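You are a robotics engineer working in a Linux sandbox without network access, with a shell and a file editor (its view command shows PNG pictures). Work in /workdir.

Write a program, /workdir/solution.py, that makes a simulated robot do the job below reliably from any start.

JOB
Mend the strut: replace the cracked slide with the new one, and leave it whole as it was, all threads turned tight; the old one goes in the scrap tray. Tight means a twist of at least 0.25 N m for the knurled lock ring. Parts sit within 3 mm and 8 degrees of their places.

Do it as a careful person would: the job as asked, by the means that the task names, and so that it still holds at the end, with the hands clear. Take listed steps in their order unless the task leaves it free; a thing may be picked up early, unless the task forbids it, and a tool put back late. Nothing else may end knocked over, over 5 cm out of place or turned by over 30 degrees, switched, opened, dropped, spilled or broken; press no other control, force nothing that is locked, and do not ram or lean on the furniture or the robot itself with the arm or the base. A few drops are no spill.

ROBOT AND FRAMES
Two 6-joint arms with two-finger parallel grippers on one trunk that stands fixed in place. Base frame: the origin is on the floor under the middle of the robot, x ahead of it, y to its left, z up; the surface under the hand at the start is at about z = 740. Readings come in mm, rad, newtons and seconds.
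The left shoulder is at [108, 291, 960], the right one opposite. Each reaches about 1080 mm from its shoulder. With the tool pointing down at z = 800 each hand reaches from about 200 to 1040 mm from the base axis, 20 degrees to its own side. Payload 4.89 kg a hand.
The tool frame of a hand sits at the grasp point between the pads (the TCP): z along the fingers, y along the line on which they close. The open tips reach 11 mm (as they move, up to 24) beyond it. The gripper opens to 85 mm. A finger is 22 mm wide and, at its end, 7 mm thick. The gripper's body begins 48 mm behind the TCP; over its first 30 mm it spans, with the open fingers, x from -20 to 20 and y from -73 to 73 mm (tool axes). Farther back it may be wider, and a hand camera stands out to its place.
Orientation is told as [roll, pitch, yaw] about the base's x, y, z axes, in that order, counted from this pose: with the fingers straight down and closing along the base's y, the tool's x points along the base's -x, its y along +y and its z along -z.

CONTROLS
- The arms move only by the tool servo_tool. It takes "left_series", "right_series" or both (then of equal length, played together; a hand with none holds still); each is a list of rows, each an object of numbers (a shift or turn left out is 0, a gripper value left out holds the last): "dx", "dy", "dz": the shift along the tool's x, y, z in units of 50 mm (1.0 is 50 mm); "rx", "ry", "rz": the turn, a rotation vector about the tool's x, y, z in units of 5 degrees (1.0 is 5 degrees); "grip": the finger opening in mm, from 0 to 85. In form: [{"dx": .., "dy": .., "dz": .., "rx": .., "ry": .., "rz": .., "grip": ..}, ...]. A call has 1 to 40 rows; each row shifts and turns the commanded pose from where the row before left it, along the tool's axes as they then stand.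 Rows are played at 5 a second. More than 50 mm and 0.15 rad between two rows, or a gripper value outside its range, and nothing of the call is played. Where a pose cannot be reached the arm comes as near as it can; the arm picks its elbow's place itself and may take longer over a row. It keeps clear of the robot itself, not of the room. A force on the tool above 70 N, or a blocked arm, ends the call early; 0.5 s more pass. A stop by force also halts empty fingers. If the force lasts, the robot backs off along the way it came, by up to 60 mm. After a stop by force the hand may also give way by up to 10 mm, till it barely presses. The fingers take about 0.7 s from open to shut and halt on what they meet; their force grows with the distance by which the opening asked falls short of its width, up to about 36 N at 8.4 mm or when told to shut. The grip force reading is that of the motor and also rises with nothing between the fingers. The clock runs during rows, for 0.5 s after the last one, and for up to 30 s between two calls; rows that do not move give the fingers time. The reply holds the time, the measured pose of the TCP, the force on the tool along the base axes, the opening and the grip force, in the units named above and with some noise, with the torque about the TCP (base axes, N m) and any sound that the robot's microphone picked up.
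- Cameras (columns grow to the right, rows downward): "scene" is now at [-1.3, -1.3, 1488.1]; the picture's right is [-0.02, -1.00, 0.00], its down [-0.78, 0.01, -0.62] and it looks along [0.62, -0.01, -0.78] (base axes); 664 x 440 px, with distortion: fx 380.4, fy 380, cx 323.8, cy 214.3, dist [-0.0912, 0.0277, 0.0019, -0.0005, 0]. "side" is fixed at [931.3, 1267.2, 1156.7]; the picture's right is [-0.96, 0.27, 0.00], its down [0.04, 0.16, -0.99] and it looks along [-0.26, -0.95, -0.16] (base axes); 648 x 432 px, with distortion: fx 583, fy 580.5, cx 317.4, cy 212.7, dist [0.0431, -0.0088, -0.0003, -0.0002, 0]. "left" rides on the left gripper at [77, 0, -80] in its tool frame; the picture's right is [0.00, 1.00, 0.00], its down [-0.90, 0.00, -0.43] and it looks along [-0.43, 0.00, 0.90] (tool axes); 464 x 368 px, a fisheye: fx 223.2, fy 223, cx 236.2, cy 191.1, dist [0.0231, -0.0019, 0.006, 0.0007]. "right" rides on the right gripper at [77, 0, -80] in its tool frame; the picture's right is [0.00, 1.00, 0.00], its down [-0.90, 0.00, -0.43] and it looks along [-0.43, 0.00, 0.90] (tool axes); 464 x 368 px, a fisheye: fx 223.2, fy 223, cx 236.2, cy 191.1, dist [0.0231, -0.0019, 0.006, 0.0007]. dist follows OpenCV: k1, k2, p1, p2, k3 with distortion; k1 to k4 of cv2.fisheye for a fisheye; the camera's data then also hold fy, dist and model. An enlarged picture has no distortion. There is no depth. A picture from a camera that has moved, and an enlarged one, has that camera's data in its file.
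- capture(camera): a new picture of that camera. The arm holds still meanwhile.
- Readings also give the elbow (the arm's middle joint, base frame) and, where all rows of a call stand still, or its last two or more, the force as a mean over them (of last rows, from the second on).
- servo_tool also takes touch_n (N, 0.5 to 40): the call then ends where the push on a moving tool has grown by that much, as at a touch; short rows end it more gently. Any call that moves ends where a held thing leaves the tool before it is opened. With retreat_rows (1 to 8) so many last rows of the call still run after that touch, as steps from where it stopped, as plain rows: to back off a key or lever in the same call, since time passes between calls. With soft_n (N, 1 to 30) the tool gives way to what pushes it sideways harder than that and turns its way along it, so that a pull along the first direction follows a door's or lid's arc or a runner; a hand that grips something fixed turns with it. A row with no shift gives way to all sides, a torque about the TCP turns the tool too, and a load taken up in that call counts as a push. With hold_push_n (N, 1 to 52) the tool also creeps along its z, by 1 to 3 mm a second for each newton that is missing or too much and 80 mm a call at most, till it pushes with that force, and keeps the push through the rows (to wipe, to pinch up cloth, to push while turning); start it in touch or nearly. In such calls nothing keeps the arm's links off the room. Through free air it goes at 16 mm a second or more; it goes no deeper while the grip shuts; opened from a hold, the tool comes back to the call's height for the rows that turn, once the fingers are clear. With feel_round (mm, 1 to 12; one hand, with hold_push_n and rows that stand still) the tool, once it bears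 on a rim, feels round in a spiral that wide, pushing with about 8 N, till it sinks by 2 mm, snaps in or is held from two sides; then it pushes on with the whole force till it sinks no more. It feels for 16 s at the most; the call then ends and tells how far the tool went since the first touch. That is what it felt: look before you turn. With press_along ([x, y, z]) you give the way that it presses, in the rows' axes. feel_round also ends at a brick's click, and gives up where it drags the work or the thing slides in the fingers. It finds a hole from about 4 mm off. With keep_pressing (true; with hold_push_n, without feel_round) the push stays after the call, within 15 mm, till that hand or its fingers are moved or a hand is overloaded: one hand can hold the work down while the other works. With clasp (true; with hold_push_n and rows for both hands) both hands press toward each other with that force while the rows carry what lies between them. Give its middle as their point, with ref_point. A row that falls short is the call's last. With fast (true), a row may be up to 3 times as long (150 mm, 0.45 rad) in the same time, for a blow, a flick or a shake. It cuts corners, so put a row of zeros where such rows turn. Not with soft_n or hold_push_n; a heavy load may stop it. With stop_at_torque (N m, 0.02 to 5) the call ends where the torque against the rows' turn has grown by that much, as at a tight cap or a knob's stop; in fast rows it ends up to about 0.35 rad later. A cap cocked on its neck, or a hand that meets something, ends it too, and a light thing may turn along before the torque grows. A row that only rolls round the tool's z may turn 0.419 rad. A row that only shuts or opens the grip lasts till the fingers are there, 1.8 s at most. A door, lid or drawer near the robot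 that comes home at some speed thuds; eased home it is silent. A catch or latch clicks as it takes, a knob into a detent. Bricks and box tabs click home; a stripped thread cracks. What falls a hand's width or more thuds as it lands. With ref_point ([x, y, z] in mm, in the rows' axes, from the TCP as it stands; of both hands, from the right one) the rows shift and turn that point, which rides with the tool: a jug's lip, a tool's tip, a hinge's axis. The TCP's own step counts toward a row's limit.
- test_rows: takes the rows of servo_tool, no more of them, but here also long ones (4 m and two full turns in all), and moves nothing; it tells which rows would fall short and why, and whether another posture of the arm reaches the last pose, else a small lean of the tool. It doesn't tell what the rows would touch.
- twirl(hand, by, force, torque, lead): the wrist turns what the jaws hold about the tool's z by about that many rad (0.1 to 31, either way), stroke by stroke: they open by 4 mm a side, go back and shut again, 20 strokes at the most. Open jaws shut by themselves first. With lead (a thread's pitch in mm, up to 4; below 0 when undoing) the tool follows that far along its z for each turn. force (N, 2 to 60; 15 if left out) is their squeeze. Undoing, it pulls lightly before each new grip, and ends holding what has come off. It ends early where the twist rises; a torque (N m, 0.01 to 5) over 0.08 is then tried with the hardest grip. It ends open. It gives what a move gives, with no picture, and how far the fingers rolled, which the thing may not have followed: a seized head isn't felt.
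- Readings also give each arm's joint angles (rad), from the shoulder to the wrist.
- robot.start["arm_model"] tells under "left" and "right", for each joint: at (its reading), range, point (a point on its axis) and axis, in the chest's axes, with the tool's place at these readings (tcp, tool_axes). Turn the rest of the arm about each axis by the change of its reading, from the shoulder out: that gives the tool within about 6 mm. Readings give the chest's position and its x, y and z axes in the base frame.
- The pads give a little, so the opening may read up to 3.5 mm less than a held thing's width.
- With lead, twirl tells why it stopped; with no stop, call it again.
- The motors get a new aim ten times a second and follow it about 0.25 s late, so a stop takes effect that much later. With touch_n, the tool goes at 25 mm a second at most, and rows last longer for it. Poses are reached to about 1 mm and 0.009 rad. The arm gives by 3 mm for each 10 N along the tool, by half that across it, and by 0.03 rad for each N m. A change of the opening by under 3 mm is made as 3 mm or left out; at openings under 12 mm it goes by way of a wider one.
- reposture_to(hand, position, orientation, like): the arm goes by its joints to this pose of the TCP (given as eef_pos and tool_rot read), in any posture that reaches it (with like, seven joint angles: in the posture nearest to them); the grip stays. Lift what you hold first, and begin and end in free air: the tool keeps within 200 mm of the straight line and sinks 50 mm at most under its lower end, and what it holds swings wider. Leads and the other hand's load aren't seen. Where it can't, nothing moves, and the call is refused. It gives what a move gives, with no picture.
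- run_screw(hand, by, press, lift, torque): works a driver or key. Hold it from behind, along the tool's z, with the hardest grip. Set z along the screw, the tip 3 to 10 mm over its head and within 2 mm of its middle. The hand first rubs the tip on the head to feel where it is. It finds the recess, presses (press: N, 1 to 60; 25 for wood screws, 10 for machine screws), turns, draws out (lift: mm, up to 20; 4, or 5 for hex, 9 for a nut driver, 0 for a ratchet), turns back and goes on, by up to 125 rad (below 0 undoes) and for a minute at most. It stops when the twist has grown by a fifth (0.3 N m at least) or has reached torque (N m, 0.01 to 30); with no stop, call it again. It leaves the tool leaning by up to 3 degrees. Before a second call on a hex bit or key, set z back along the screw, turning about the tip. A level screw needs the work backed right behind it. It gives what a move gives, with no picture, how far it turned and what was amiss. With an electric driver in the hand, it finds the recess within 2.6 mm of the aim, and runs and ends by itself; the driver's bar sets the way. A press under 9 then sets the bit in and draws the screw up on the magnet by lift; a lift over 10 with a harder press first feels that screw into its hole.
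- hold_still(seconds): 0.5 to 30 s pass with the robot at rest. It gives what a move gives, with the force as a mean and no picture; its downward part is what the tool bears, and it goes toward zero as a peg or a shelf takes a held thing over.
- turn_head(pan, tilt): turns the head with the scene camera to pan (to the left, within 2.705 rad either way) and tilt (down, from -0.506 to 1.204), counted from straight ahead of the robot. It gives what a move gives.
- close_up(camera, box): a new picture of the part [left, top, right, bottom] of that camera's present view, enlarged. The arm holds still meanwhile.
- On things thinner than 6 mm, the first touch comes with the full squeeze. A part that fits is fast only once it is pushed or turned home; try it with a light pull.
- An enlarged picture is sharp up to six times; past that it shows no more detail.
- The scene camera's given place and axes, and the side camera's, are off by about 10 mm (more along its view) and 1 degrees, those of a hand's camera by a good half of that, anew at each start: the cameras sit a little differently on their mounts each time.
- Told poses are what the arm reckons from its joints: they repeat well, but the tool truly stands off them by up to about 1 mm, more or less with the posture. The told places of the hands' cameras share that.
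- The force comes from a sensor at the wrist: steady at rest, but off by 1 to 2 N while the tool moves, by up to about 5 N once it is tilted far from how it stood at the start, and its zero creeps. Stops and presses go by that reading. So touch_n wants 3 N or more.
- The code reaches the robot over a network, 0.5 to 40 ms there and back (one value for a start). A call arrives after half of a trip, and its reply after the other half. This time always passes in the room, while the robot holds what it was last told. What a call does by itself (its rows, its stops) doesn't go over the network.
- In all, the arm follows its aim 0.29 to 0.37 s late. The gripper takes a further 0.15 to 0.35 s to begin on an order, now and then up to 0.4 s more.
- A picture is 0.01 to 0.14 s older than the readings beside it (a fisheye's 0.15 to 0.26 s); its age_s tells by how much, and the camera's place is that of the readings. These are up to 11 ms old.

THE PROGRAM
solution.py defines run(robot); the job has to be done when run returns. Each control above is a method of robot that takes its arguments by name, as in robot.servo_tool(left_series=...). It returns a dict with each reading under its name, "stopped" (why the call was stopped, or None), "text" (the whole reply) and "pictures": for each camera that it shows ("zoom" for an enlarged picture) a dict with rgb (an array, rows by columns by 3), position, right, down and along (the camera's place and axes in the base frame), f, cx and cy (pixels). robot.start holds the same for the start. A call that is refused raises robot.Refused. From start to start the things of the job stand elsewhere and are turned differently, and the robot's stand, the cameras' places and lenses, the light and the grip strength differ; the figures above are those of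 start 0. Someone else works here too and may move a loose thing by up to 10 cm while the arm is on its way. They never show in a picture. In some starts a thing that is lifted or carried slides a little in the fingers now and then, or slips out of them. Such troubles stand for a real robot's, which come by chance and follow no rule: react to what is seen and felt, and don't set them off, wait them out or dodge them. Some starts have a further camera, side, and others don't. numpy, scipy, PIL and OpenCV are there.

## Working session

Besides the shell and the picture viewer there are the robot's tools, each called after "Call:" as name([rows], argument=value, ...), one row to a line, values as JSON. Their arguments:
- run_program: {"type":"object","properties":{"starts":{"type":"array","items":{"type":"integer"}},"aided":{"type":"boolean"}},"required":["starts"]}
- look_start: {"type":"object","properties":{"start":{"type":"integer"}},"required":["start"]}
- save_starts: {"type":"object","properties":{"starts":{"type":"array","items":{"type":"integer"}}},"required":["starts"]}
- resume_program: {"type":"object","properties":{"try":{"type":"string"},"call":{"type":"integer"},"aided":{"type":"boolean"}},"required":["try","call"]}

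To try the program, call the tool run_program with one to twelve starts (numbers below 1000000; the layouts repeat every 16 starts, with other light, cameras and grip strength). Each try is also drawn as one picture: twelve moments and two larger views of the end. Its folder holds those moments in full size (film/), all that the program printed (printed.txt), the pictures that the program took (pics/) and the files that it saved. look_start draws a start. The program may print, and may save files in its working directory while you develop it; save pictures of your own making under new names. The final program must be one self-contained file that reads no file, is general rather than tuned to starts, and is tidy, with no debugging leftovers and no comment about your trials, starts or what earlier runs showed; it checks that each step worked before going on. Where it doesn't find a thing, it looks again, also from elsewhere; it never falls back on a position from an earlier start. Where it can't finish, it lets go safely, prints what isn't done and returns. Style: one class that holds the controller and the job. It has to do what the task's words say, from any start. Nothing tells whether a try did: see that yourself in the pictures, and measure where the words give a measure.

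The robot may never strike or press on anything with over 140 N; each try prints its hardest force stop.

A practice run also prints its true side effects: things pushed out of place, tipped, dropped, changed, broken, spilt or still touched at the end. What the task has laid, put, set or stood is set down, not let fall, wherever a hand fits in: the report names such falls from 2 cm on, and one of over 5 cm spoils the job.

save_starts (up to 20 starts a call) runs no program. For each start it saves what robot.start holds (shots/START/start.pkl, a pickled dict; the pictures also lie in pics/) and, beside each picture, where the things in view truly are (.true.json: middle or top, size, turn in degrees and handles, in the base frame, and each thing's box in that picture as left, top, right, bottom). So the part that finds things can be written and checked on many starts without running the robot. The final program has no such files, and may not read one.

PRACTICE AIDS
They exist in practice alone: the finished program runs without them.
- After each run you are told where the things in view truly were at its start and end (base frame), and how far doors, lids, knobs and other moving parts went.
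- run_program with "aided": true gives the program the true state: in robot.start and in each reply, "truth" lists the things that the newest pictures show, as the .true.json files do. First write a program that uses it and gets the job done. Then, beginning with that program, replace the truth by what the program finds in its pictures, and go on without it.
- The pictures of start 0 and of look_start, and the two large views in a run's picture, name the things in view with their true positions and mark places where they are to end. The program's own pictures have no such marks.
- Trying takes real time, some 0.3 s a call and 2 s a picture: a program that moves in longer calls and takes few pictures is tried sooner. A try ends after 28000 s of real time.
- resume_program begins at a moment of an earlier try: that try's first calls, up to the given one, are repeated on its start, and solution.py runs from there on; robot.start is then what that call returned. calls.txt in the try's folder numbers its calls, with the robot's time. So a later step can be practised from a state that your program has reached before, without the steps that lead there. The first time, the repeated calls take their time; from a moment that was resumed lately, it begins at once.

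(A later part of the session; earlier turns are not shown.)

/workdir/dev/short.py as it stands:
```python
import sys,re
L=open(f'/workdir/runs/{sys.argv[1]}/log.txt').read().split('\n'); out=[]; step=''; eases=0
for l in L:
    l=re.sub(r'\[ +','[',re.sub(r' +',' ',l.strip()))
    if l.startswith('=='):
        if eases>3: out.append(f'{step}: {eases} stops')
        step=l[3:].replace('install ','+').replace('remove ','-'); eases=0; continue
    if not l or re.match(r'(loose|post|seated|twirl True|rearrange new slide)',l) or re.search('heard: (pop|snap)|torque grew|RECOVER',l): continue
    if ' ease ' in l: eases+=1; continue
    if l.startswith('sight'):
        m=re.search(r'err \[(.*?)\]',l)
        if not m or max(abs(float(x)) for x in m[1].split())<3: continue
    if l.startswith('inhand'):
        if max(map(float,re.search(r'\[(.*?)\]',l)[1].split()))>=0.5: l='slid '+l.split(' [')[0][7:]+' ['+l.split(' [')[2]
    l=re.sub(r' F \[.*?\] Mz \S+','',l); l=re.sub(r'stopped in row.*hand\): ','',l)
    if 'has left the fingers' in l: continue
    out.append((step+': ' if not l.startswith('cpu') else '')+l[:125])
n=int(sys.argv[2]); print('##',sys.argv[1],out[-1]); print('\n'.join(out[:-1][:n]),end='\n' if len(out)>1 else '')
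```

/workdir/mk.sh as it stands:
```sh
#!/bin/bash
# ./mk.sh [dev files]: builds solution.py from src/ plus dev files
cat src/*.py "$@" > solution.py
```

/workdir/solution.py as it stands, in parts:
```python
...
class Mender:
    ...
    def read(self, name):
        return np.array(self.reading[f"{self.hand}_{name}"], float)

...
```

```bash
cd /workdir && cat src/f_parts*
```

```text
    # ------------------------------------------------------------ finding parts

    def middle(self, name):
        return apply(self.poses[name], PARTS[name].middle)

    def on_post(self, name):
        offset = apply(inv(self.strut), self.poses[name][:3, 3])
        return name not in ("tube", "pin") and norm(offset[:2]) < 4 and offset[2] > 45

    def on_strut(self, name):
        return name in self.poses and (self.on_post(name) or norm((self.poses[name] - self.seat(name))[:3, 3]) < 24)

    def match(self, name, views, guesses, shifts, anchor, axes, spread, slack=1.5):
        """The best (score, pose) of a part near the shifted guesses. spread counts along the axes, at the anchor."""
        body, others = SHAPES[name], self.things(name)
        colour = None if name == "tube" else PARTS[name].colour
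        if self.held not in (None, name):
            others.append((SHAPES[self.held], self.tool() @ self.hold))
        rough, fine = [], []
        for guess in guesses:
            scores = edge_scores(views, body, guess, others, shifts, slack, colour)
            rough.append((scores.max(), frame(shifts[scores.argmax()]) @ guess))
        for _, pose in sorted(rough, key=lambda item: -item[0])[:3]:
            pivot = (frame(yaw=yaw_of(pose)) if axes is None else axes).copy()
            pivot[:3, 3] = apply(pose, anchor)
            pose, _ = refine(views, body, pose, others, spread, pivot, slack)
            fine.append((edge_scores(views, body, pose, others, STILL, 0.4, colour)[0], pose))
        return best(fine)

    def match_on_post(self, name, views, pose, yaws, rises):
        """The best (score, pose) of a part on the post: so much higher than the pose, or right on its seat."""
        spread = np.array([0.3, 0.3, 2, 0.004, 0.004, 0 if name in ROUND else 0.1])
        guesses = [pose @ frame(yaw=yaw) for yaw in ([0] if name in ROUND else yaws)]
        score, pose = self.match(name, views, guesses, np.outer(rises, UP), (0, 0, 0), None, spread, 1)
        rise = (pose - self.seat(name))[2, 3]
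        if abs(rise) < 3.5:
            seated = self.match(name, views, [frame(-rise * UP) @ pose], STILL, (0, 0, 0), None, spread * [1, 1, 0.1, 1, 1, 1], 1)
            return best([seated, (score - 0.08, pose)])
        return score * (rise > 0), pose

    def match_seated(self, name, views):
        """The (score, pose) of the tube or the pin within the play that it has in its place."""
        guesses = [self.seat(name), self.seat(name) @ SAG][:1 + (name == "pin")]
        return self.match(name, views, guesses, STILL, (0, 0, 0), None, [0.6, 0.6, 0.4, 0.02, 0.005, 0.01], 1)

    def match_loose(self, name, views, pose, yaws, reach, tilt=0.015):
        middle = PARTS[name].middle
        guesses = [turned(pose, apply(pose, middle), UP, yaw) for yaw in ([0] if name in ROUND and pose[2, 2] > 0.9 else yaws)]
        shifts = plane_grid((0, 0, 0), reach, max(1.5, reach / 10)).reshape(-1, 3)
        spread = [3, 3, 40 * tilt, tilt, tilt, 0 if len(guesses) == 1 and name in ROUND else 0.1]
        score, pose = self.match(name, views, guesses, shifts, middle, None, spread, max(1.5, reach / 12))
        score *= 0.5 if lowest(SHAPES[name], pose) < self.strut[2, 3] - 3.5 else 1
        raised = pose[2, 3] > self.strut[2, 3] + 40
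        if name != "tube" or raised and score > SURE:
            return score, pose
        guesses = [pose @ frame(roll=roll) for roll in range(-90, 90, 8)]
        guesses = [guess if guess[2, 2] > 0 else guess @ frame(roll=180) for guess in guesses]
        shifts = box((-1.5, 0, 1.5), np.arange(-20, 20.5), range(-8, 21, 2) if raised else [0]) @ frame(yaw=yaw_of(pose))[:3, :3].T
        return best([(score - 0.05, pose), self.match(name, views, guesses, shifts, (20, 0, 0), None,
                                                      [2, 2, 0.5 + raised, 0.1, 0.005 + 0.05 * raised, 0.03], 0.8)])

    def sight(self, name, views):
        """Measures a part where it is thought to be. Returns whether it was there, up to the last picture."""
        pose, step = self.poses[name], 400 / PARTS[name].size
        if self.on_post(name):
            pose = frame(self.at(0, 0, 0) * [1, 1, 0] + UP * pose[2, 3], yaw_of(pose))
            score, pose = self.match_on_post(name, views, pose, np.arange(-4, 5) * step, np.arange(-6, 6.5))
        else:
            score, pose = self.match_loose(name, views, pose, np.arange(-3, 4) * step, 12)
            if self.on_strut(name):
                score, pose = best([self.match_seated(name, views), (score - 0.06, pose)])
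        last = edge_scores(views[-1:], SHAPES[name], pose, self.things(name), STILL, 0.4)[0]
        there = score > FOUND and last > 0.6 * score
        if there:
            self.poses[name] = pose
        return there

    def close_look(self, name):
        focus, size = close_range(name)
        return self.zoom(apply(self.poses[name], focus), size + 15)

    def close_views(self, point, size, turns=(0, -90, 90, 180)):
        """Two enlarged pictures of a place, from different sides."""
        views = []
        for turn in turns:
            view = self.look_at(point, 130 + 0.7 * size, self.heading() + turn, size) if len(views) < 2 else None
            views += [view] if view else []
        return views

    def hunt(self, name, near, views=()):
        """Finds a part, first in the views. One that looks the same when turned is taken to have turned the least."""
        before, match = self.poses.pop(name, self.seat(name)), (FOUND + 0.05, None)
        for other in chain(self.search_mat(name, views, near, []), self.search(name, near)):
            match = best([match, other])
            if match[0] > SURE:
                break
        if match[1] is None:
            raise RuntimeError(f"the {name} can't be found")
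        alike = [match[1] @ frame(yaw=yaw) for yaw in range(0, 360, SYMMETRY.get(name, 360))]
        self.poses[name] = max(alike, key=lambda pose: pose[:3, 0] @ before[:3, 0])

    def search(self, name, near):
        """Yields (score, pose) of what may be the part: round a place, on the strut, and all over the mat."""
        tried = []
        if norm((near - self.seat(name)[:3, 3])[:2]) < 60:
            yield from self.search_seat(name)
        for spots in ([near] * 2, [self.at(u, 30, 0) for u in (-200, -200, 100, 100, 400, 400)]):
            views = [self.look_at(np.r_[spot[:2], BENCH], 400, self.heading() - 90 * (k % 2)) for k, spot in enumerate(spots)]
            yield from self.search_mat(name, [view for view in views if view], near, tried)
        yield from self.search_seat(name)

    def search_seat(self, name):
        """Yields the best (score, pose) of the part in or over its place on the strut, if it can be there."""
        seat, part = self.seat(name), PARTS[name]
        if all(self.on_strut(other) for other in self.below(name)):
            views = self.close_views(apply(seat, part.middle) + 10 * UP, part.size + 40)
            if name in LENGTHWISE:
                score, pose = best(self.match_loose(name, views, frame(rise * UP) @ seat, [0], 20, 0.05) for rise in (0, 8, 16))
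                yield best([self.match_seated(name, views), (score - 0.06, pose)])
            else:
                yield self.match_on_post(name, views, seat, range(0, 360, 6), np.arange(-2, 30))

    def blobs(self, name, views, near):
        """Poses of the patches on the bench that no known thing accounts for and that may be the part, the likeliest first."""
        part, grid = PARTS[name], apply(self.strut, plane_grid((0, 0, 12), MAP, CELL))
        known = [(UPRIGHTS, self.strut), *self.things("stand", "tray")]
        board = within(SHAPES["stand"], self.strut, grid, 6)
        strange = seen_mean(1 - np.maximum(colour_at(views, "ground", grid, known), board * colour_at(views, "wood", grid, known)))
        colour, found = seen_mean(colour_at(views, part.colour, grid, known)), []
        for doubt, mask in enumerate([strange > 0.6, strange > 0.3, colour > 0.5]):
            for rim in patches(mask * self.bench):
                (col, row), sides, angle = cv2.minAreaRect(rim)
                if CELL * min(sides) > 7 and 0.22 < CELL * max(sides) / part.size < 1.15:
                    pose = frame(grid[round(row), round(col)] - 12 * UP, self.heading() - angle + 90 * (sides[0] > sides[1]))
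                    share = colour[cv2.fillPoly(np.zeros_like(self.bench), [rim], 1) > 0].mean()
                    found.append((min(share, 0.3) - doubt / 10 - norm((pose[:3, 3] - near)[:2]) / 1000, pose))
        return [pose for _, pose in sorted(found, key=lambda item: -item[0])]

    def search_mat(self, name, views, near, tried):
        """Takes a close look at up to four untried patches in the views, and yields the (score, pose) of the part at each."""
        spots = self.blobs(name, views, near) if views else []
        for spot in islice((spot for spot in spots if all(norm(spot[:3, 3] - other) > 20 for other in tried)), 4):
            tried.append(spot[:3, 3])
            yield self.match_lying(name, self.close_views(spot[:3, 3] + 15 * UP, PARTS[name].size + 50), spot)

    def match_lying(self, name, views, spot):
        """The best (score, pose) of a part that lies near the spot in any way."""
        part, spot = PARTS[name], frame(self.floor_at(spot[:3, 3]) * UP) @ spot
        yaws, reach = (np.arange(-8, 9, 2), 36) if name == "tube" else (np.arange(0, 180, 600 / part.size), 21)
        matches = [self.match_loose(name, views, spot @ frame(yaw=yaw) @ resting(name, rest), yaws, reach, 0.04)
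                   for rest in part.rests[:1 if name == "tube" else None] for yaw in (0, 180)]
        return max(matches, key=lambda match: match[0] + 0.04 * match[1][2, 2])

    def floor_at(self, point):
        """How high above the mat a thing rests there."""
        return max(SHAPES[name].solids[0].corners[:, 2].max() * within(SHAPES[name], self.poses[name], point)
                   for name in ("stand", "tray") if name in self.poses)

    def below(self, name):
        """The parts that have to be on the strut before this one."""
        slide = "old slide" if self.on_strut("old slide") else "new slide"
        return [] if "slide" in name else [slide, *STACK[1:STACK.index(name)]]

    def look_in_hand(self):
        """Measures how the part sits between the fingers. Returns the picture."""
        name, tool = self.held, self.tool()
        pose, anchor = tool @ self.hold, apply(inv(self.hold), (0, 0, 15))
        focus, size = close_range(name)
        views = [self.zoom(apply(pose, focus), size)]
        axes, rolls, spread = tool.copy(), [0], np.array([0.6, 0.4, 0.4, 0.004, 0.008, 0.006])
        if name in LENGTHWISE:
            along = pose[:3, LENGTHWISE[name]]
            axes[:3, :3] = Rotation.align_vectors([along, tool[:3, 1]], np.eye(3)[:2])[0].as_matrix()
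            anchor = anchor * np.eye(3)[LENGTHWISE[name]]
            rolls, spread[3:5] = range(-18, 19, 6), (0.06, 0.02)
        pinched = apply(pose, anchor)
        guesses = [turned(pose, pinched, axes[:3, 0], roll) for roll in rolls]
        kept, pose = self.match(name, views, guesses, STILL, anchor, axes, spread, 1)
        guesses = [turned(pose, pinched, tool[:3, 1], pitch) for pitch in range(-30, 31, 5)]
        shifts = box(np.arange(-18, 19, 1.5), [0], np.arange(-27, 22, 1.5)) @ tool[:3, :3].T
        slid, other = self.match(name, views, guesses, shifts, anchor, axes, np.maximum(spread, [3, 0, 3, 0, 0.1, 0]))
        if max(kept, slid) < FOUND:
            raise RuntimeError(f"the {name} is not seen where it should be in the hand")
        hold = inv(tool) @ (other if slid > kept + (0.04 if name == "tube" else 0.07) else pose)
        if name == "pin":
            hold = hold @ frame(pitch=np.degrees(untwist(inv(hold) @ self.hold)[4]))
        elif name != "tube":
            hold[1, 3] -= apply(hold, anchor)[1]
        self.hold = hold
        return views

    # ------------------------------------------------------------ taking and setting down

    def approachable(self, name, tool, width):
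        return (lowest(gripper(round(width)), tool) > self.strut[2, 3] + 0.3
                and all(self.clear(frame(rise * UP) @ tool, width + GAPE, 0.5, [name]) for rise in (0, 20, 40, HOVER)))

    def ranked(self, options, *poses):
        """The grasps that come from above at all these poses, those that suit them best first."""
        def cost(item):
            k, grasp = item
            return (k / len(options) + sum(np.hypot(lean / 40, slant / 10) for lean, slant in tilts[k])
                    + max(tilts[k][-1][0] - LEAN, 0) / 40 + sum(grasp is other for other in self.blocked))

        tilts = [[(angle_between(tool[:3, 2], -UP), abs(angle_between(tool[:3, 1], UP) - 90))
                  for tool in (pose @ grasp.pose for pose in poses)] for grasp in options]
        usable = [(k, grasp) for k, grasp in enumerate(options) if all(lean < LEAN + 27 for lean, _ in tilts[k])]
        return [grasp for _, grasp in sorted(usable, key=cost)]

    def grasp_for(self, name, *poses):
        """A grasp for fitting the part that suits it at all these poses; or None."""
        for grasp in self.ranked(PARTS[name].fitting, poses[-1]):
            if all(self.approachable(name, pose @ grasp.pose, grasp.width) for pose in poses):
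                return grasp
        return None

    def fitting_poses(self, name):
        """The poses that decide in which grasp a part can be fitted."""
        before = [entry(self.seat("new slide"), -8, 0, skew) for skew in (SKEW, -SKEW) if name == "tube"]
        return [*before, self.seat(name)]

    def free_spots(self, name, rest):
        """Yields poses on the bare mat from which the part and all others can be taken again, the handiest first."""
        lying, spot = resting(name, rest), np.r_[PARTS[name].spot, 0]
        feet = dots(SHAPES[name], lying, 60)
        obstacles = [(body, pose, 16) for body, pose in self.things(name)]
        for other in set(MENDED) & set(self.poses) - {name}:
            grasp = None if self.on_strut(other) else self.grasp_for(other, self.poses[other], *self.fitting_poses(other))
            if grasp:
                obstacles.append((gripper(round(grasp.width + GAPE)), self.poses[other] @ grasp.pose, 8))
        options = product(plane_grid(spot, 440, 20).reshape(-1, 3), around(45))
        for place, yaw in sorted(options, key=lambda o: norm(o[0] - spot) + abs(o[1]) / 2.5 + 2 * max(o[0][1] - 160, 0)):
            cells = (np.clip(apply(frame(place, yaw), feet)[:, :2], -MAP, MAP) / CELL + MAP / CELL).round().astype(int)
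            if self.room[cells[:, 0], cells[:, 1]].min() >= 20:
                pose = self.strut @ frame(place, yaw) @ lying
                if (all(gap(dots(SHAPES[name], pose, 60), body, where) > margin for body, where, margin in obstacles)
                        and (rest != PARTS[name].rests[0] or self.grasp_for(name, pose))):
                    yield pose

    def take(self, name, grasp):
        """Takes the part and lifts it clear. Returns False if a last look shows that the grasp won't do."""
        part, planned = PARTS[name], self.poses[name]
        hover = frame(HOVER * UP) @ planned @ grasp.pose
        self.grip(min(grasp.width + GAPE, 85))
        self.travel(self.beside(hover))
        views = [self.close_look(name)]
        self.travel(hover)
        views.append(self.close_look(name))
        if not self.sight(name, views):
            self.hunt(name, apply(planned, part.middle))
        change = untwist(inv(planned) @ self.poses[name])
        tool = self.poses[name] @ grasp.pose
        if norm(change[:3]) > 8 or norm(change[3:]) > 0.45 or not self.approachable(name, tool, grasp.width):
            return False
        self.force_zero = self.read("ft_force")
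        self.go(frame(35 * UP) @ tool, 15, rest=0)
        if self.ease(tool, 6, 5) > 2:
            self.blocked.append(grasp)
            raise RuntimeError(f"something is in the way at the {name}")
        self.play([])
        self.hold = inv(self.tool()) @ self.poses[name]
        self.grip(0)
        if not -4 < self.width() - grasp.width < 2.5:
            raise RuntimeError(f"the fingers have missed the {name}")
        self.held, self.held_width = name, self.width()
        self.hold[1, 3] -= (self.hold @ grasp.pose)[1, 3]
        if self.on_strut(name):
            self.draw_off(name)
        else:
            self.shift(40 * UP, 10, rest=1)
        self.check_grip()
        return True

    def beside(self, tool):
        options = [frame(rise * UP) @ tool @ frame((0, y, 0)) for rise in (15, 60) for y in (-60, 60)]
        return next((pose for pose in options if self.clear(pose, self.width(), 12)), tool)

    def stage(self, tool):
        """Where a part that the hand holds over the post gets down to the mat by the shortest way; or None."""
        height = lowest(SHAPES[self.held], tool @ self.hold) - self.strut[2, 3]
        for reach, bearing in product((65, 85, 105), BEARINGS) if height > 120 else ():
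            aside = (self.strut @ frame(yaw=bearing))[:3, 0] * reach
            column = [frame(aside - drop * UP) @ tool for drop in np.linspace(height - 42, 0, 8)]
            if all(self.clear(pose, self.width(), 7, load=(SHAPES[self.held], self.hold)) for pose in column):
                return column[0]
        return None

    def bring(self, pose):
        """Carries the held part to a pose, keeping it low, and measures how it sits in the hand. Returns that picture."""
        goal = pose @ inv(self.hold)
        stages = [self.stage(self.aim), self.stage(goal)] if norm((goal - self.aim)[:2, 3]) > 80 else []
        for stop in [*[stage for stage in stages if stage is not None], goal]:
            self.travel(stop)
            self.check_grip()
        views = self.look_in_hand()
        self.force_zero = self.read("ft_force")
        return views

    def lower(self, pose, force=3):
        """Lowers the held part till it rests. Returns how far above the pose that is."""
        tool = pose @ inv(self.hold)
        if self.ease(frame(6 * UP) @ tool, 2 * force, 5) < 2:
            self.ease(frame(-4 * UP) @ tool, force, 1)
        return self.tool()[2, 3] - tool[2, 3]

    def release(self):
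        """Lets go of the part and draws back. The tube first comes to rest between the barely opened fingers."""
        if self.held:
            self.poses[self.held] = self.tool() @ self.hold
        name, self.held, width = self.held, None, self.width()
        if name == "tube":
            self.play([], grip=width + 4, rest=5)
        self.grip(min(width + GAPE, 85))
        self.shift(HOVER * UP, 15)

    def set_down(self, goals):
        """Sets the held part down at the first of the poses that suits the hand and proves to be free."""
        name, taken = self.held, []

        def tool_for(goal):
            tool = placing(name, goal, self.hold, self.width())
            return tool if self.approachable(name, tool, self.width()) else None

        for goal in goals:
            if len(taken) == 4:
                break
            for slack in (3, 8):
                if any(norm((goal - other)[:3, 3]) < 50 for other in taken) or tool_for(goal) is None:
                    break
                self.bring(frame(35 * UP) @ tool_for(goal) @ self.hold)
                tool = tool_for(goal)
                if tool is not None:
                    self.go(frame(30 * UP) @ tool, 10, rest=1)
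                    if self.lower(tool @ self.hold) < slack:
                        self.release()
                        if name != "tube":
                            self.poses[name] = goal
                        return
                    self.go(frame(40 * UP) @ tool, 10)
            else:
                taken.append(goal)
        raise RuntimeError(f"there is no place to set the {name} down")

    def park(self):
        self.set_down(self.free_spots(self.held, PARTS[self.held].rests[0]))

    def stroke(self, name, tips, by, opening=0):
        """Draws the fingertips along from the first of the poses with room: pinching the part, or shut and pressing on it.

        Returns False if there is no room for that.
        """
        swept = np.vstack([dots(SHAPES[name], frame(by * share + 2 * UP) @ self.poses[name]) for share in (0.5, 1)])
        if any(gap(swept, *thing) < 0 for thing in self.things(name)):
            return False
        for tool in (tip @ DOWN @ frame((0, 0, -finger_reach(opening))) for tip in tips):
            if all(self.clear(frame(shift) @ tool, opening, 1.5, [name]) for shift in (0 * UP, 30 * UP, by / 2, by)):
                self.grip(opening)
                self.travel(frame(20 * UP) @ tool)
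                self.force_zero = self.read("ft_force")
                if opening:
                    self.ease(tool, 3, 1.5)
                    self.grip(0)
                    self.shift(by, 1.2)
                    self.grip(opening)
                else:
                    press = {"hold_push_n": 6, "press_along": (-tool[2, :3]).tolist()}
                    self.ease(frame(-8 * UP) @ tool, 3, 1.5)
                    self.play([], rest=3, **press)
                    self.shift(by, 1.2, **press)
                self.shift(30 * UP, 3)
                self.grip(50)
                return True
        return False

    def roll_tube(self, way):
        """Rolls the tube a little to its left (1) or right (-1). Returns False if there is no room."""
        pose = self.poses["tube"]
        across = frame(yaw=yaw_of(pose))[:3, 1] * 13 * way
        tips = [frame(apply(pose, (x, 0, 0)) + radius * UP - across / 3, yaw_of(pose) + yaw)
                for x, radius in ((70, 11), (33, 13.8), (110, 11)) for yaw in (90, -90, 0, 180)]
        if not self.stroke("tube", tips, across):
            return False
        self.poses["tube"] = frame(across / 2) @ pose @ frame(roll=-30 * way)
        self.review(["tube"])
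        return True

    def drag(self, name):
        """Draws a standing part by its bore or its fork to where the fingers get at it, or at least nearer.

        Returns False if it can't.
        """
        pose = self.poses[name]
        top = apply(pose, SHAPES[name].solids[0].corners[:, 2].max() * UP)
        outward = np.degrees(np.arctan2(*(top - self.shoulder())[1::-1]))
        leans = [frame(yaw=outward + yaw, pitch=-lean) for lean in range(24, 55, 3) for yaw in around(5) if abs(yaw) <= 60]
        bore = [frame(top) @ lean @ frame((-3, 0, 0)) for lean in leans]
        fork = [frame(apply(pose, (36, 0, 20))) @ lean for lean in leans
                if "slide" in name and angle_between(lean[:3, 1], -pose[:3, 1]) < 38]
        ways = [frame(yaw=outward + turn)[:3, 0] * -far for far in (60, 25) for turn in (0, 25, -25, 50, -50, 75, -75)]
        for by in sorted(ways, key=lambda by: not any(self.loose_grasps(name, frame(by) @ pose))):
            if self.stroke(name, fork, by, 54) or self.stroke(name, bore, by):
                self.poses[name] = frame(by) @ pose
                self.review([name])
                return True
        return False

    def loose_grasps(self, name, pose, *later):
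        """Yields the grasps in which the fingers get at a part, those that also suit the later poses first."""
        for grasp in self.ranked(PARTS[name].loose, pose, *later):
            tool = pose @ grasp.pose
            if (self.approachable(name, tool, grasp.width)
                    and gap(dots(SHAPES[name], pose), gripper(round(grasp.width + GAPE)), tool) > 2):
                yield grasp

    def move(self, name, rests=()):
        """Takes a part in any grasp and sets it down on a free spot: in these rests, or else the right way up or nearly.

        Returns False if the fingers can't get at it.
        """
        part, pose = PARTS[name], self.poses[name]
        present = np.argmax([resting(name, rest)[2, :3] @ pose[2, :3] for rest in part.rests])
        for rest in rests or part.rests[:present + 1]:
            spots = list(islice(self.free_spots(name, rest), 80))
            for grasp in self.loose_grasps(name, pose, *[resting(name, rest)] * (name != "tube")):
                if any(self.approachable(name, placing(name, spot, inv(grasp.pose), grasp.width), grasp.width) for spot in spots):
                    if self.take(name, grasp):
                        self.set_down(spots)
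                    return True
        return False

    def rearrange(self, name):
        """Does something about a part that lies awkwardly: rolls it, moves it or a neighbour, or drags it."""
        pose = self.poses[name]
        rolls = name == "tube" and self.middle(name)[2] < self.strut[2, 3] + 17
        if rolls and abs(pose[2, 1]) > 0.4 and self.roll_tube(np.sign(pose[2, 1] * pose[2, 2])) or self.move(name):
            return
        if rolls and (self.roll_tube(1) or self.roll_tube(-1)):
            return
        gaps = {other: gap(dots(SHAPES[name], pose), SHAPES[other], self.poses[other])
                for other in PARTS if other in self.poses and other != name and not self.on_strut(other)}
        if any(self.move(other) for other in sorted(gaps, key=gaps.get) if gaps[other] < 30):
            return
        if name in (*LENGTHWISE, "cap") or self.on_strut(name) or abs(pose[2, 2]) < 0.9 or not self.drag(name):
            raise RuntimeError(f"the {name} lies where the fingers can't take it")
```

```bash
cd /workdir && cat src/g_job* src/h_run*; cat dev/dev.py dev/x3.py dev/s.sh
```

```text
    # ------------------------------------------------------------ the ring's thread

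    def stroke_range(self):
        """The yaws between which the hand can turn over the post, the clockwise end first."""
        def free(yaw):
            return self.clear(self.over_ring(yaw), 50, 2, ["ring", "collar"])

        yaws = np.degrees(np.arctan2(*(self.at(0, 0, 0) - self.shoulder())[1::-1])) + np.arange(-130, 131, 10)
        runs = [list(run) for usable, run in groupby(yaws, free) if usable]
        longest = max(runs, key=len, default=[])
        if len(longest) < 4:
            raise RuntimeError("the hand has no room to turn the ring")
        return longest[0], longest[-1]

    def over_ring(self, yaw, rise=0):
        return frame(self.at(0, 0, 147 + rise), yaw) @ DOWN

    def regrip_ring(self, yaw, rise=0):
        """Lets go of the ring and takes it again at that yaw."""
        self.held = None
        self.grip(50)
        self.spin(self.over_ring(yaw, rise), 0.4)
        self.force_zero = self.read("ft_force")
        self.grip(0)
        if abs(self.width() - 38) > 4:
            raise RuntimeError("the fingers have missed the ring")

    def unscrew(self):
        """Turns the ring until it comes off its thread at a light pull."""
        low, high = self.stroke_range()
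        rise, lead = self.poses["ring"][2, 3] - self.seat("ring")[2, 3], PITCH * (high - low) / 360
        rise = rise * (rise > 2)
        for _ in range(int(8 * 360 / (high - low))):
            self.regrip_ring(low)
            gain = min(lead, max(THREAD - rise, 0))
            self.spin(self.over_ring(high, gain), 0.3)
            rise += gain
            if gain < lead:
                if self.ease(self.eased_off(self.over_ring(high, gain + 10), UP), 11, 1.5) < 4:
                    self.held, self.held_width, self.threaded = "ring", self.width(), False
                    self.hold = inv(self.over_ring(0, gain)) @ frame(self.at(*SEATS["ring"]) + rise * UP)
                    self.feed(14 * UP, (12, 20), 5, 3)
                    self.spin(self.over_ring(np.clip(self.heading(), low, high), gain + 24), 0.3)
                    self.poses["ring"] = self.tool() @ self.hold
                    return
                self.go(self.over_ring(high, gain))
        raise RuntimeError("the ring does not come off its thread")

    def tighten(self):
        """Runs the ring down its thread and turns it tight."""
        low, high = self.stroke_range()
        rise, lead = self.poses["ring"][2, 3] - self.seat("ring")[2, 3], PITCH * (high - low) / 360
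        self.grip(50)
        self.travel(self.over_ring(high, HOVER))
        self.go(self.over_ring(high, rise), 10)
        self.threaded = True
        for stroke in range(int(8 * 360 / (high - low))):
            self.regrip_ring(high, rise)
            rise = max(rise - lead, 0)
            self.go(self.over_ring(high, rise - 0.5), rest=0)
            if self.spin(self.over_ring(low, rise - 0.5), 0.25 if rise > 1.5 else 0.12, stop_at_torque=0.12):
                if self.twist_home((low + high) / 2 + 7 * (stroke % 4)):
                    self.release()
                    self.poses["ring"] = self.seat("ring")
                    self.fast.add("ring")
                    return
        raise RuntimeError("the ring does not get tight")

    def twist_home(self, yaw):
        """Turns the ring on with the hardest grip. Returns whether the twist rose to what makes it tight."""
        self.regrip_ring(yaw)
        self.reading = self.robot.twirl(hand=self.hand, by=0.6, force=60, torque=TIGHT, lead=PITCH)
        self.use(self.hand)
        return "rose to the torque" in str(self.reading["stopped"])

    def upside_down(self):
        """Whether the ring has slid past its thread without being turned; it takes the thread one way up only."""
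        return not self.threaded and self.on_strut("ring") and (self.poses["ring"] - self.seat("ring"))[2, 3] < THREAD / 2

    def turn_over(self):
        """Lays the ring on its rim, so that it goes back on the post the other way up."""
        if not self.move("ring", PARTS["ring"].rests[1:]):
            raise RuntimeError("there is no room to turn the ring over")
        if not self.on_strut("ring"):
            self.poses["ring"] = turned(self.poses["ring"], self.middle("ring"), UP, 180)

    # ------------------------------------------------------------ taking apart

    def draw_off(self, name):
        """Draws the held part clear of the strut."""
        self.fast.discard(name)
        self.doubted.discard(name)
        if name == "ring" and self.poses[name][2, 3] < self.seat(name)[2, 3] + THREAD + 3 and not self.upside_down():
            self.unscrew()
        if name == "cap":
            self.shift(12 * UP, 2, rest=1)
        clear = {"pin": (0, 32, 0), "tube": (0, 0, 40)}.get(name, (0, 0, POST_TOP + 18 - SEATS[name][2]))
        by = apply(self.seat(name), clear) - (self.tool() @ self.hold)[:3, 3]
        way = self.strut[:3, 1] if name == "pin" else UP
        if by @ way > 3 and not self.feed(way * (by @ way), (12, 20, 30, 40), 5, 3):
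            raise RuntimeError(f"the {name} is stuck")
        self.check_grip()

    def fetch(self, name, *goals):
        """Takes the part from wherever it is, in a grasp that also suits the goals."""
        if name not in self.poses:
            self.hunt(name, self.at(0, 0, 0))
        for _ in range(8):
            grasp = self.grasp_for(name, self.poses[name], *goals) if self.poses[name][2, 2] > 0.9 else None
            if grasp is None:
                self.rearrange(name)
            elif self.take(name, grasp):
                return
        raise RuntimeError(f"the {name} can't be brought into a good grasp")

    def remove(self, name):
        if self.on_strut(name) or name not in self.poses or norm(self.middle(name)[:2] - self.at(60, 0, 0)[:2]) < 60:
            self.fetch(name)
            self.park()

    def sight_tray(self):
        """Measures the tray from above; where it isn't seen, looks along the whole mat."""
        spots = [self.poses["tray"][:3, 3]] if "tray" in self.poses else []
        for spot in [*spots, *[self.at(u, 30, 0) for u in (-250, 100, 400)]]:
            view = self.look_at(spot, 330, self.heading() - 90) or self.look_at(spot, 330, self.heading())
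            if view and self.find_furniture("tray", [view]):
                return
        raise RuntimeError("the scrap tray can't be found")

    def in_tray(self, name):
        return {name, "tray"} <= set(self.poses) and all(abs(apply(inv(self.poses["tray"]), self.middle(name))) < [60, 45, 32])

    def scrap(self, name):
        """Sets the old slide down in the scrap tray."""
        self.sight_tray()
        if not self.in_tray(name):
            self.fetch(name)
            lying = resting(name, PARTS[name].rests[0])
            self.set_down([frame(apply(self.poses["tray"], (x, 0, 4)), self.heading() + yaw) @ lying
                           for x in (0, -15, 15) for yaw in around(30)])
            self.sight_tray()
            self.review([name])
        if not self.in_tray(name):
            raise RuntimeError("the old slide is not in the tray")

    # ------------------------------------------------------------ putting together

    def require_clear(self, name, pose):
        if not self.approachable(name, pose @ inv(self.hold), self.width()):
            raise RuntimeError(f"the {name} has slid too far in the fingers")

    def slip_on(self, name):
        """Slips the held part over the post and down to its seat."""
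        seat = frame(UP * UNFAST.get(name, 0)) @ self.seat(name)
        over = frame(UP * (self.at(0, 0, POST_TOP) - seat[:3, 3])[2]) @ seat
        for _ in range(3):
            self.bring(frame(20 * UP) @ over)
            self.require_clear(name, seat)
            self.go(frame(5 * UP) @ over @ inv(self.hold), 5, rest=1)
            if self.feed(-15 * UP, (7, 7) if name == "new slide" else (8, 13, 18), 1.5, 3):
                home = (seat @ inv(self.hold))[2, 3]
                if self.feed(UP * min(home + 6 - self.aim[2, 3], -1), (6, 8, 8, 10), 5, 3):
                    self.feed(UP * (home - 4 - self.aim[2, 3]), (3, 5, 8), 1, 6)
                    return self.release()
            self.poses[name] = over @ frame((0, 0, 10))
            self.draw_off(name)
        raise RuntimeError(f"the {name} does not go down the post")

    def press_cap(self):
        """Presses on the cap with the shut fingertips, ever harder till it snaps home."""
        top = self.seat("cap") @ frame((0, 0, 54 + finger_reach(0)))
        tools = [top @ frame(yaw=yaw) @ DOWN for yaw in around(30)]
        tool = next((tool for tool in tools if self.clear(tool, 0, 2, ["cap"])), tools[0])
        self.travel(frame(30 * UP) @ tool)
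        self.grip(0)
        self.force_zero = self.read("ft_force")
        self.ease(tool, 4, 2)
        for force in (15, 22, 30, 40, 51):
            if "cap" not in self.fast and self.tool()[2, 3] > tool[2, 3] - 6:
                self.play([], rest=5, hold_push_n=force)
        self.shift(UP * (tool[2, 3] + 40 - self.aim[2, 3]), 5)
        self.grip(44)

    def sight_fork(self, views, play):
        """The slide's pose as it shows in the same picture as the part that has to go into its fork."""
        pose = frame(self.at(*SEATS["new slide"]), yaw_of(self.poses["new slide"]) if play else self.heading())
        pose[:2, 3] = self.poses["new slide"][:2, 3]
        guesses = [pose @ frame(yaw=yaw) for yaw in range(-play, play + 1, 2)]
        score, seen = self.match("new slide", views, guesses, plane_grid((0, 0, 0), 1, 1).reshape(-1, 3), (0, 0, 0), None,
                                 [0.3, 0.5, 0.2, 0.002, 0.002, 0.02 if play else 0.002], 0.7)
        self.poses["new slide"] = seen if score > FOUND else pose
        return self.poses["new slide"]

    def hook_tongue(self, error):
        """Brings a corner of the tongue into the slot and against one cheek, so that the slide swings along with it."""
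        fork = self.poses["new slide"]
        side = -1 if (inv(self.strut) @ fork)[1, 0] > 0.05 else 1
        views = self.bring(entry(fork, -8, -5 * side, SKEW * side))
        self.require_clear("tube", self.seat("tube"))
        fork = self.sight_fork(views, 12)
        outside, inside = (entry(fork, depth, side * (0.6 * depth + error), SKEW * side) @ inv(self.hold) for depth in (-4, 2.5))
        self.go(outside, 2)
        if self.ease(inside, 4, 0.7) < 2:
            self.poses["new slide"] = fork = fork @ frame(yaw=side * (4 + 1.3 * error))
            self.go(entry(fork, 4) @ inv(self.hold), 2, turn=0.03, rest=1)
            if self.ease(entry(fork, 26) @ inv(self.hold), 4, 1.5) < 4:
                return True
        self.go(entry(fork, -8) @ inv(self.hold), 3, turn=0.05, rest=1)
        return False

    def lay_tube(self):
        """Slides the tube's tongue into the fork from its open end, and then lowers the tube into the cradle."""
        for error in (0, 0, 1, -1, 0, 2, -2):
            if self.hook_tongue(error):
                seat = frame(self.poses["new slide"][:3, 3], self.heading()) @ frame((30, 0, 16))
                short = seat @ frame((-1, 0, 0))
                self.go(frame(14 * UP) @ short @ inv(self.hold), 1, turn=0.015, rest=1)
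                self.poses["new slide"] = seat @ frame((-30, 0, -16))
                height = self.lower(short)
                if height < 8:
                    self.go(frame((height + 0.5) * UP) @ seat @ inv(self.hold), 1, rest=1)
                    return self.release()
                self.shift(30 * UP, 4, rest=1)
        raise RuntimeError("the tube does not go into the fork")

    def push_pin(self):
        """Pushes the pin through the fork and the tongue, up to its flange."""
        for u, z, yaw in ((0, 0, 0), (0, 0, 0), (0, 0.9, -1.5), (0, -0.9, 1.5), (0.9, 0, -1.5), (-0.9, 0, 1.5)):
            views = self.bring(self.seat("pin") @ frame((0, 32, 0)))
            self.require_clear("pin", self.seat("pin"))
            hole = self.sight_fork(views, 0) @ frame((30 + u, 0, 16 + z), yaw)
            goal, way = hole @ frame((0, -2.5, 0)) @ inv(self.hold), -hole[:3, 1]
            self.go(frame(-29 * way) @ goal, 3)
            if self.feed(29 * way, (7, 10, 10, 10), 1.5, 3.5):
                return self.release()
            self.go(frame(-34 * way) @ goal, 4, rest=1)
        self.doubted.add("tube")
        raise RuntimeError("the pin does not go through its holes")

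    def inspect(self, name):
        """Looks at a part that has just been let go."""
        views = [self.close_look(name)]
        self.travel(self.beside(self.aim))
        views.append(self.close_look(name))
        if not self.sight(name, views):
            self.hunt(name, self.middle(name))

    def sits_right(self, name, rise=0):
        if name not in self.poses or name in self.doubted:
            return False
        offset = inv(self.seat(name)) @ self.poses[name]
        axis = {"pin": 1, "spacer": 2, "ring": 2}.get(name, 0)
        turn = angle_between(offset[:3, axis], np.eye(3)[axis])
        turn = min(turn, 180 - turn) if name == "cap" else turn
        return norm(offset[:3, 3] - rise * UP) < 2.6 and turn < {"pin": 6, "tube": 2}.get(name, 4)

    def install(self, name):
        """Puts the part in its place on the strut, makes it fast and checks that it sits right."""
        rises = [0] if name in self.fast else np.arange(UNFAST.get(name, 0) + 1)
        if not any(self.sits_right(name, rise) for rise in rises):
            self.fetch(name, *self.fitting_poses(name))
            if name == "tube":
                self.lay_tube()
            elif name == "pin":
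                self.push_pin()
            else:
                self.slip_on(name)
            self.inspect(name)
        if name == "ring" and self.upside_down():
            return self.turn_over()
        if name in UNFAST and name not in self.fast and any(self.sits_right(name, rise) for rise in rises):
            if name == "ring":
                self.tighten()
            else:
                self.press_cap()
            self.inspect(name)
        if not self.done(name):
            raise RuntimeError(f"the {name} does not sit right")

    def done(self, name):
        if name == "old slide":
            return self.in_tray(name)
        return self.sits_right(name) and (name in self.fast or name not in UNFAST)

    # ------------------------------------------------------------ the job

    def recover(self):
        """After a step has failed: leaves the hand empty and above the work, and finds what it held."""
        name, self.held = self.held, None
        self.play([], grip=0 if name else None)
        if name and self.width() > self.held_width - 5:
            self.held, self.poses[name] = name, self.tool() @ self.hold
            if self.on_strut(name):
                self.draw_off(name)
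            return self.park()
        place = self.tool()[:3, 3]
        self.grip(min(max(self.width() + GAPE, 40), 85))
        self.shift(np.clip(self.at(0, 0, 230)[2] - place[2], 0, HOVER) * UP, 15)
        if name:
            self.hunt(name, place)

    def next_step(self):
        """The next (action, part), by how things are known to stand; None once all is done."""
        wrong = self.left_undone()
        if not wrong:
            return None
        name = wrong[0]
        if name == "old slide" and name in self.poses and not self.on_strut(name):
            return self.scrap, name
        over = STACK[1:] if "slide" in name else STACK[STACK.index(name) + 1:]
        over = [other for other in over if self.on_strut(other)]
        if over:
            return self.remove, over[-1]
        return self.scrap if name == "old slide" else self.install, name

    def attempt(self, action, name):
        """Does a step, and recovers from what goes wrong in it."""
        for step in (lambda: action(name), self.recover, self.recover, self.let_go):
            try:
                return step()
            except (RuntimeError, self.robot.Refused) as trouble:
                print(f"{name}: {trouble}")
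        raise RuntimeError(f"no way to go on with the {name}")

    def review(self, names):
        """Measures once more the parts that later steps may have shifted."""
        for name in names:
            if not self.sight(name, self.close_views(self.middle(name), PARTS[name].size + 20)):
                self.hunt(name, self.middle(name))

    def work(self):
        self.find_strut()
        views = self.survey()
        self.hunt("new slide", self.at(300, 0, 0), views)
        self.mend()

    def mend(self):
        """Works step by step until all is done, and still is so at a last look."""
        tries = Counter()
        while step := self.next_step():
            tries[step] += 1
            if tries[step] > 8:
                raise RuntimeError(f"too many tries with the {step[1]}")
            self.attempt(*step)
            if not self.next_step():
                self.review(("collar", "pin", "old slide"))

    def let_go(self):
        """Puts down by feel what the hand may still hold, on a free spot if it gets there, and lifts the hand clear."""
        name = self.held
        if name:
            spots = islice(self.free_spots(name, PARTS[name].rests[0]), 20)
            routes = (self.route(frame(45 * UP) @ placing(name, spot, self.hold, self.width())) for spot in spots)
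            poses = next(filter(None, routes), [])
            self.held = None
            self.poses.pop(name, None)
            self.play(poses)
            self.force_zero = self.read("ft_force")
            self.ease(frame(UP * (BENCH - self.aim[2, 3])) @ self.aim, 4, 2)
        self.release()

    def left_undone(self):
        return [name for name in ["old slide", *MENDED] if self.strut is None or not self.done(name)]


def run(robot):
    mender = Mender(robot)
    try:
        mender.work()
        print("The strut is mended, and the old slide is in the scrap tray.")
    except Exception as trouble:
        print(f"Stopped: {trouble}. Not in place: {', '.join(mender.left_undone())}.")
        mender.let_go()


# ================= dev helpers
import pickle, time, builtins, traceback
LOG=None
ZERO=np.zeros((368,464,3),np.uint8)
def print(*a,**k): builtins.print(*a,**k,file=LOG,flush=True)
np.set_printoptions(precision=2,suppress=True,linewidth=200)
TN={'old slide':'cracked slide','new slide':'new slide','tube':'brace tube','pin':'brace pin','spacer':'spacer sleeve','collar':'strap collar','ring':'knurled lock ring','cap':'eye cap','tray':'scrap tray','leaflet':'strut leaflet'}
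def ypr(T): return Rotation.from_matrix(T[:3,:3]).as_euler('xyz',degrees=True)[::-1].round(1)
class Dev(Mender):
    def __init__(s,robot):
        super().__init__(robot); s.views=[]; s.T={}; s.tag=''; s.note(robot.start)
        for f in ('capture','close_up'):
            def wrap(g):
                def h(**k):
                    r=g(**k); s.note(r); return r
                return h
            try: setattr(robot,f,wrap(getattr(robot,f)))
            except Exception as e: print('nowrap',e)
    def note(s,r):
        for t in r.get('truth',[]) or []:
            if 'centre' in t: s.T[t['name']]=t
    def view(s,picture):
        v=super().view(picture)
        with open('views.pkl','ab') as f: pickle.dump(dict(picture,tool=s.tool(),width=s.width(),tag=s.tag,mount=s.mount,gain=s.gain,poses=dict(s.poses),held=s.held,hold=s.hold,truth=dict(s.T),strut=s.strut),f)
        return v
    def truth(s,*names):
        for n in names:
            t=s.T.get(TN[n])
            if t: print('   T',n,apply(inv(s.strut),t['centre']).round(1),round((t['yaw']-s.heading())%360-180,1),t['tilt'])
    def rel(s,T):
        t=inv(s.strut)@T; return f'{t[:3,3].round(1)} {ypr(t)}'
    def log(s,tag):
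        r=s.reading
        extra=[l for l in r['text'].split('\n') if not l.startswith(('t:','left','right','chest','head','truth','stops so'))]
        print(f"{r['t']:.1f} {tag}: p",s.rel(s.tool()@DOWN) if s.strut is not None else '','F',((s.strut[:3,:3].T if s.strut is not None else np.eye(3))@s.read('ft_force')).round(1),'Mz',s.read('ft_torque')[2],'w',s.width(),' | '.join(x[:70] for x in extra))
    def save(s): pass
    def match(s,*a):
        r=super().match(*a); s.M=(getattr(s,'M',[])+[r[0]])[-2:]; return r
    def look_in_hand(s):
        h=s.hold
        try: return super().look_in_hand()
        finally:
            d=untwist(inv(frame((0,0,15)))@s.hold@inv(h)@frame((0,0,15))); d[3:]*=57.3
            if max(s.M)<0.5 or norm(d[:3])>3 or norm(d[3:])>4: print(f'    inhand {s.held}',np.round(s.M,2),d.round(1))
    def sight(s,n,v):
        r=super().sight(n,v)
        if not r: print('    NOT THERE',n)
        elif n in s.poses and s.T.get(TN[n]): print('    sight',n,s.rel(s.poses[n]),s.err(n,s.poses[n]))
        return r
    def hunt(s,n,*a):
        super().hunt(n,*a); print('    HUNT',n,s.rel(s.poses[n]),s.err(n,s.poses[n]))
    def rearrange(s,n):
        print('    rearrange',n); return super().rearrange(n)
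    def stroke(s,n,*a):
        r=super().stroke(n,*a)
        if r: print('    STROKE',n)
        return r
    def match_on_post(s,n,*a):
        r=super().match_on_post(n,*a); print(f'    post {n} {r[0]:.2f} {s.rel(r[1])}',s.err(n,r[1])); return r
    def match_loose(s,n,*a):
        r=super().match_loose(n,*a); print(f'    loose {n} {r[0]:.2f} {s.rel(r[1])}',s.err(n,r[1])); return r
    def err(s,n,P):
        t=s.T.get(TN[n]); c={'tube':(94,0,0),'pin':(0,10.7,0),'collar':(-10.3,0,7),'cap':(0,0,27),'old slide':(13.7,0,15),'new slide':(13.7,0,15)}.get(n,PARTS[n].middle)
        if not t: return ''
        return f"err {(s.strut[:3,:3].T@(apply(P,c)-t['centre'])).round(1)} {(yaw_of(P)-t['yaw'])%360-180:.0f} tilt {t['tilt']}"
    def recover(s):
        s.log('  RECOVER held %s'%s.held); return super().recover()
    def ease(s,goal,force,step):
        r=super().ease(goal,force,step)
        if r>1.5: s.log(f'  ease f{force} short {r:.1f}')
        return r
    def attempt(s,step,name):
        print(f"== {s.reading['t']:.0f}s {step.__name__} {name}"); s.tag=step.__name__+' '+name
        s.states.append(dict(t=s.reading['t'],step=s.tag,hand=s.hand,strut=s.strut,mount=s.mount,gain=s.gain,lens=dict(s.lens,rgb=ZERO),poses=dict(s.poses),room=s.room.astype(np.uint8),bench=s.bench,aim=s.aim,fast=set(s.fast),threaded=s.threaded)); pickle.dump(s.states,open('states.pkl','wb'))
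        try: return super().attempt(step,name)
        finally: s.save()
    states=[]
    def restore(s,blob):
        import zlib,base64
        d=pickle.loads(zlib.decompress(base64.b64decode(blob))); d.pop('t'); d.pop('step'); s.__dict__.update(d)
        if s.room.shape[0]==201:
            r=np.zeros((449,449),np.uint8); r[24:425,24:425]=cv2.resize(s.room,(401,401)); s.room=r
            rim=max(cv2.findContours((r>0).astype(np.uint8),cv2.RETR_EXTERNAL,cv2.CHAIN_APPROX_SIMPLE)[0],key=cv2.contourArea)
            s.bench=cv2.erode(cv2.fillConvexPoly(np.zeros_like(r),cv2.convexHull(rim),1),np.ones((9,9)))
    def play(s,*a,**k):
        try: r=super().play(*a,**k)
        except RuntimeError: s.log('  play LOST '); raise
        t=s.reading['text']
        if 'heard' in t or 'leant' in t or (r and ('touch_n' not in k or 'changed by as much' not in r)): s.log('  play '+str(r)[:110])
        return r

def guarded(m,f):
    global LOG; LOG=open('log.txt','w'); t0=time.process_time()
    try: f()
    except Exception as e: print(traceback.format_exc()); builtins.print('FAILED',repr(e)[:100])
    m.save(); import resource; print('cpu',round(time.process_time()-t0),'t',m.reading['t'],'rss',resource.getrusage(0).ru_maxrss//1024)
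def _ms(s,n,*a):
    r=Mender.match_seated(s,n,*a); print(f'    seated {n} {r[0]:.2f} {s.rel(r[1])}',s.err(n,r[1])); return r
Dev.match_seated=_ms
def _th(s,*a):
    r=Mender.twist_home(s,*a); print('    twirl',r,s.reading['stopped']); return r
Dev.twist_home=_th
def _hk(s,*a):
    r=Mender.hook_tongue(s,*a)
    if not r: print('    HOOK MISS')
    return r
Dev.hook_tongue=_hk
def run(robot):
    m=Dev(robot); guarded(m,m.work)
#!/bin/bash
# short logs: only what is out of the ordinary
cd /workdir; for r in "$@"; do python3 dev/short.py $r ${N:-12}; done
```

```bash
cd /workdir && ./mk.sh dev/dev.py dev/x3.py && python3 -c "import ast;ast.parse(open('solution.py').read())" && free -m && nproc && cat dev/short.py
```

```text
               total        used        free      shared  buff/cache   available
Mem:            3984         326        3732          13          99        3658
Swap:              0           0           0
2
import sys,re
L=open(f'/workdir/runs/{sys.argv[1]}/log.txt').read().split('\n'); out=[]; step=''; eases=0
for l in L:
    l=re.sub(r'\[ +','[',re.sub(r' +',' ',l.strip()))
    if l.startswith('=='):
        if eases>3: out.append(f'{step}: {eases} stops')
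        step=l[3:].replace('install ','+').replace('remove ','-'); eases=0; continue
    if not l or re.match(r'(loose|post|seated|twirl True|rearrange new slide)',l) or re.search('heard: (pop|snap)|torque grew|RECOVER',l): continue
    if ' ease ' in l: eases+=1; continue
    if l.startswith('sight'):
        m=re.search(r'err \[(.*?)\]',l)
        if not m or max(abs(float(x)) for x in m[1].split())<3: continue
    if l.startswith('inhand'):
        if max(map(float,re.search(r'\[(.*?)\]',l)[1].split()))>=0.5: l='slid '+l.split(' [')[0][7:]+' ['+l.split(' [')[2]
    l=re.sub(r' F \[.*?\] Mz \S+','',l); l=re.sub(r'stopped in row.*hand\): ','',l)
    if 'has left the fingers' in l: continue
    out.append((step+': ' if not l.startswith('cpu') else '')+l[:125])
n=int(sys.argv[2]); print('##',sys.argv[1],out[-1]); print('\n'.join(out[:-1][:n]),end='\n' if len(out)>1 else '')
```

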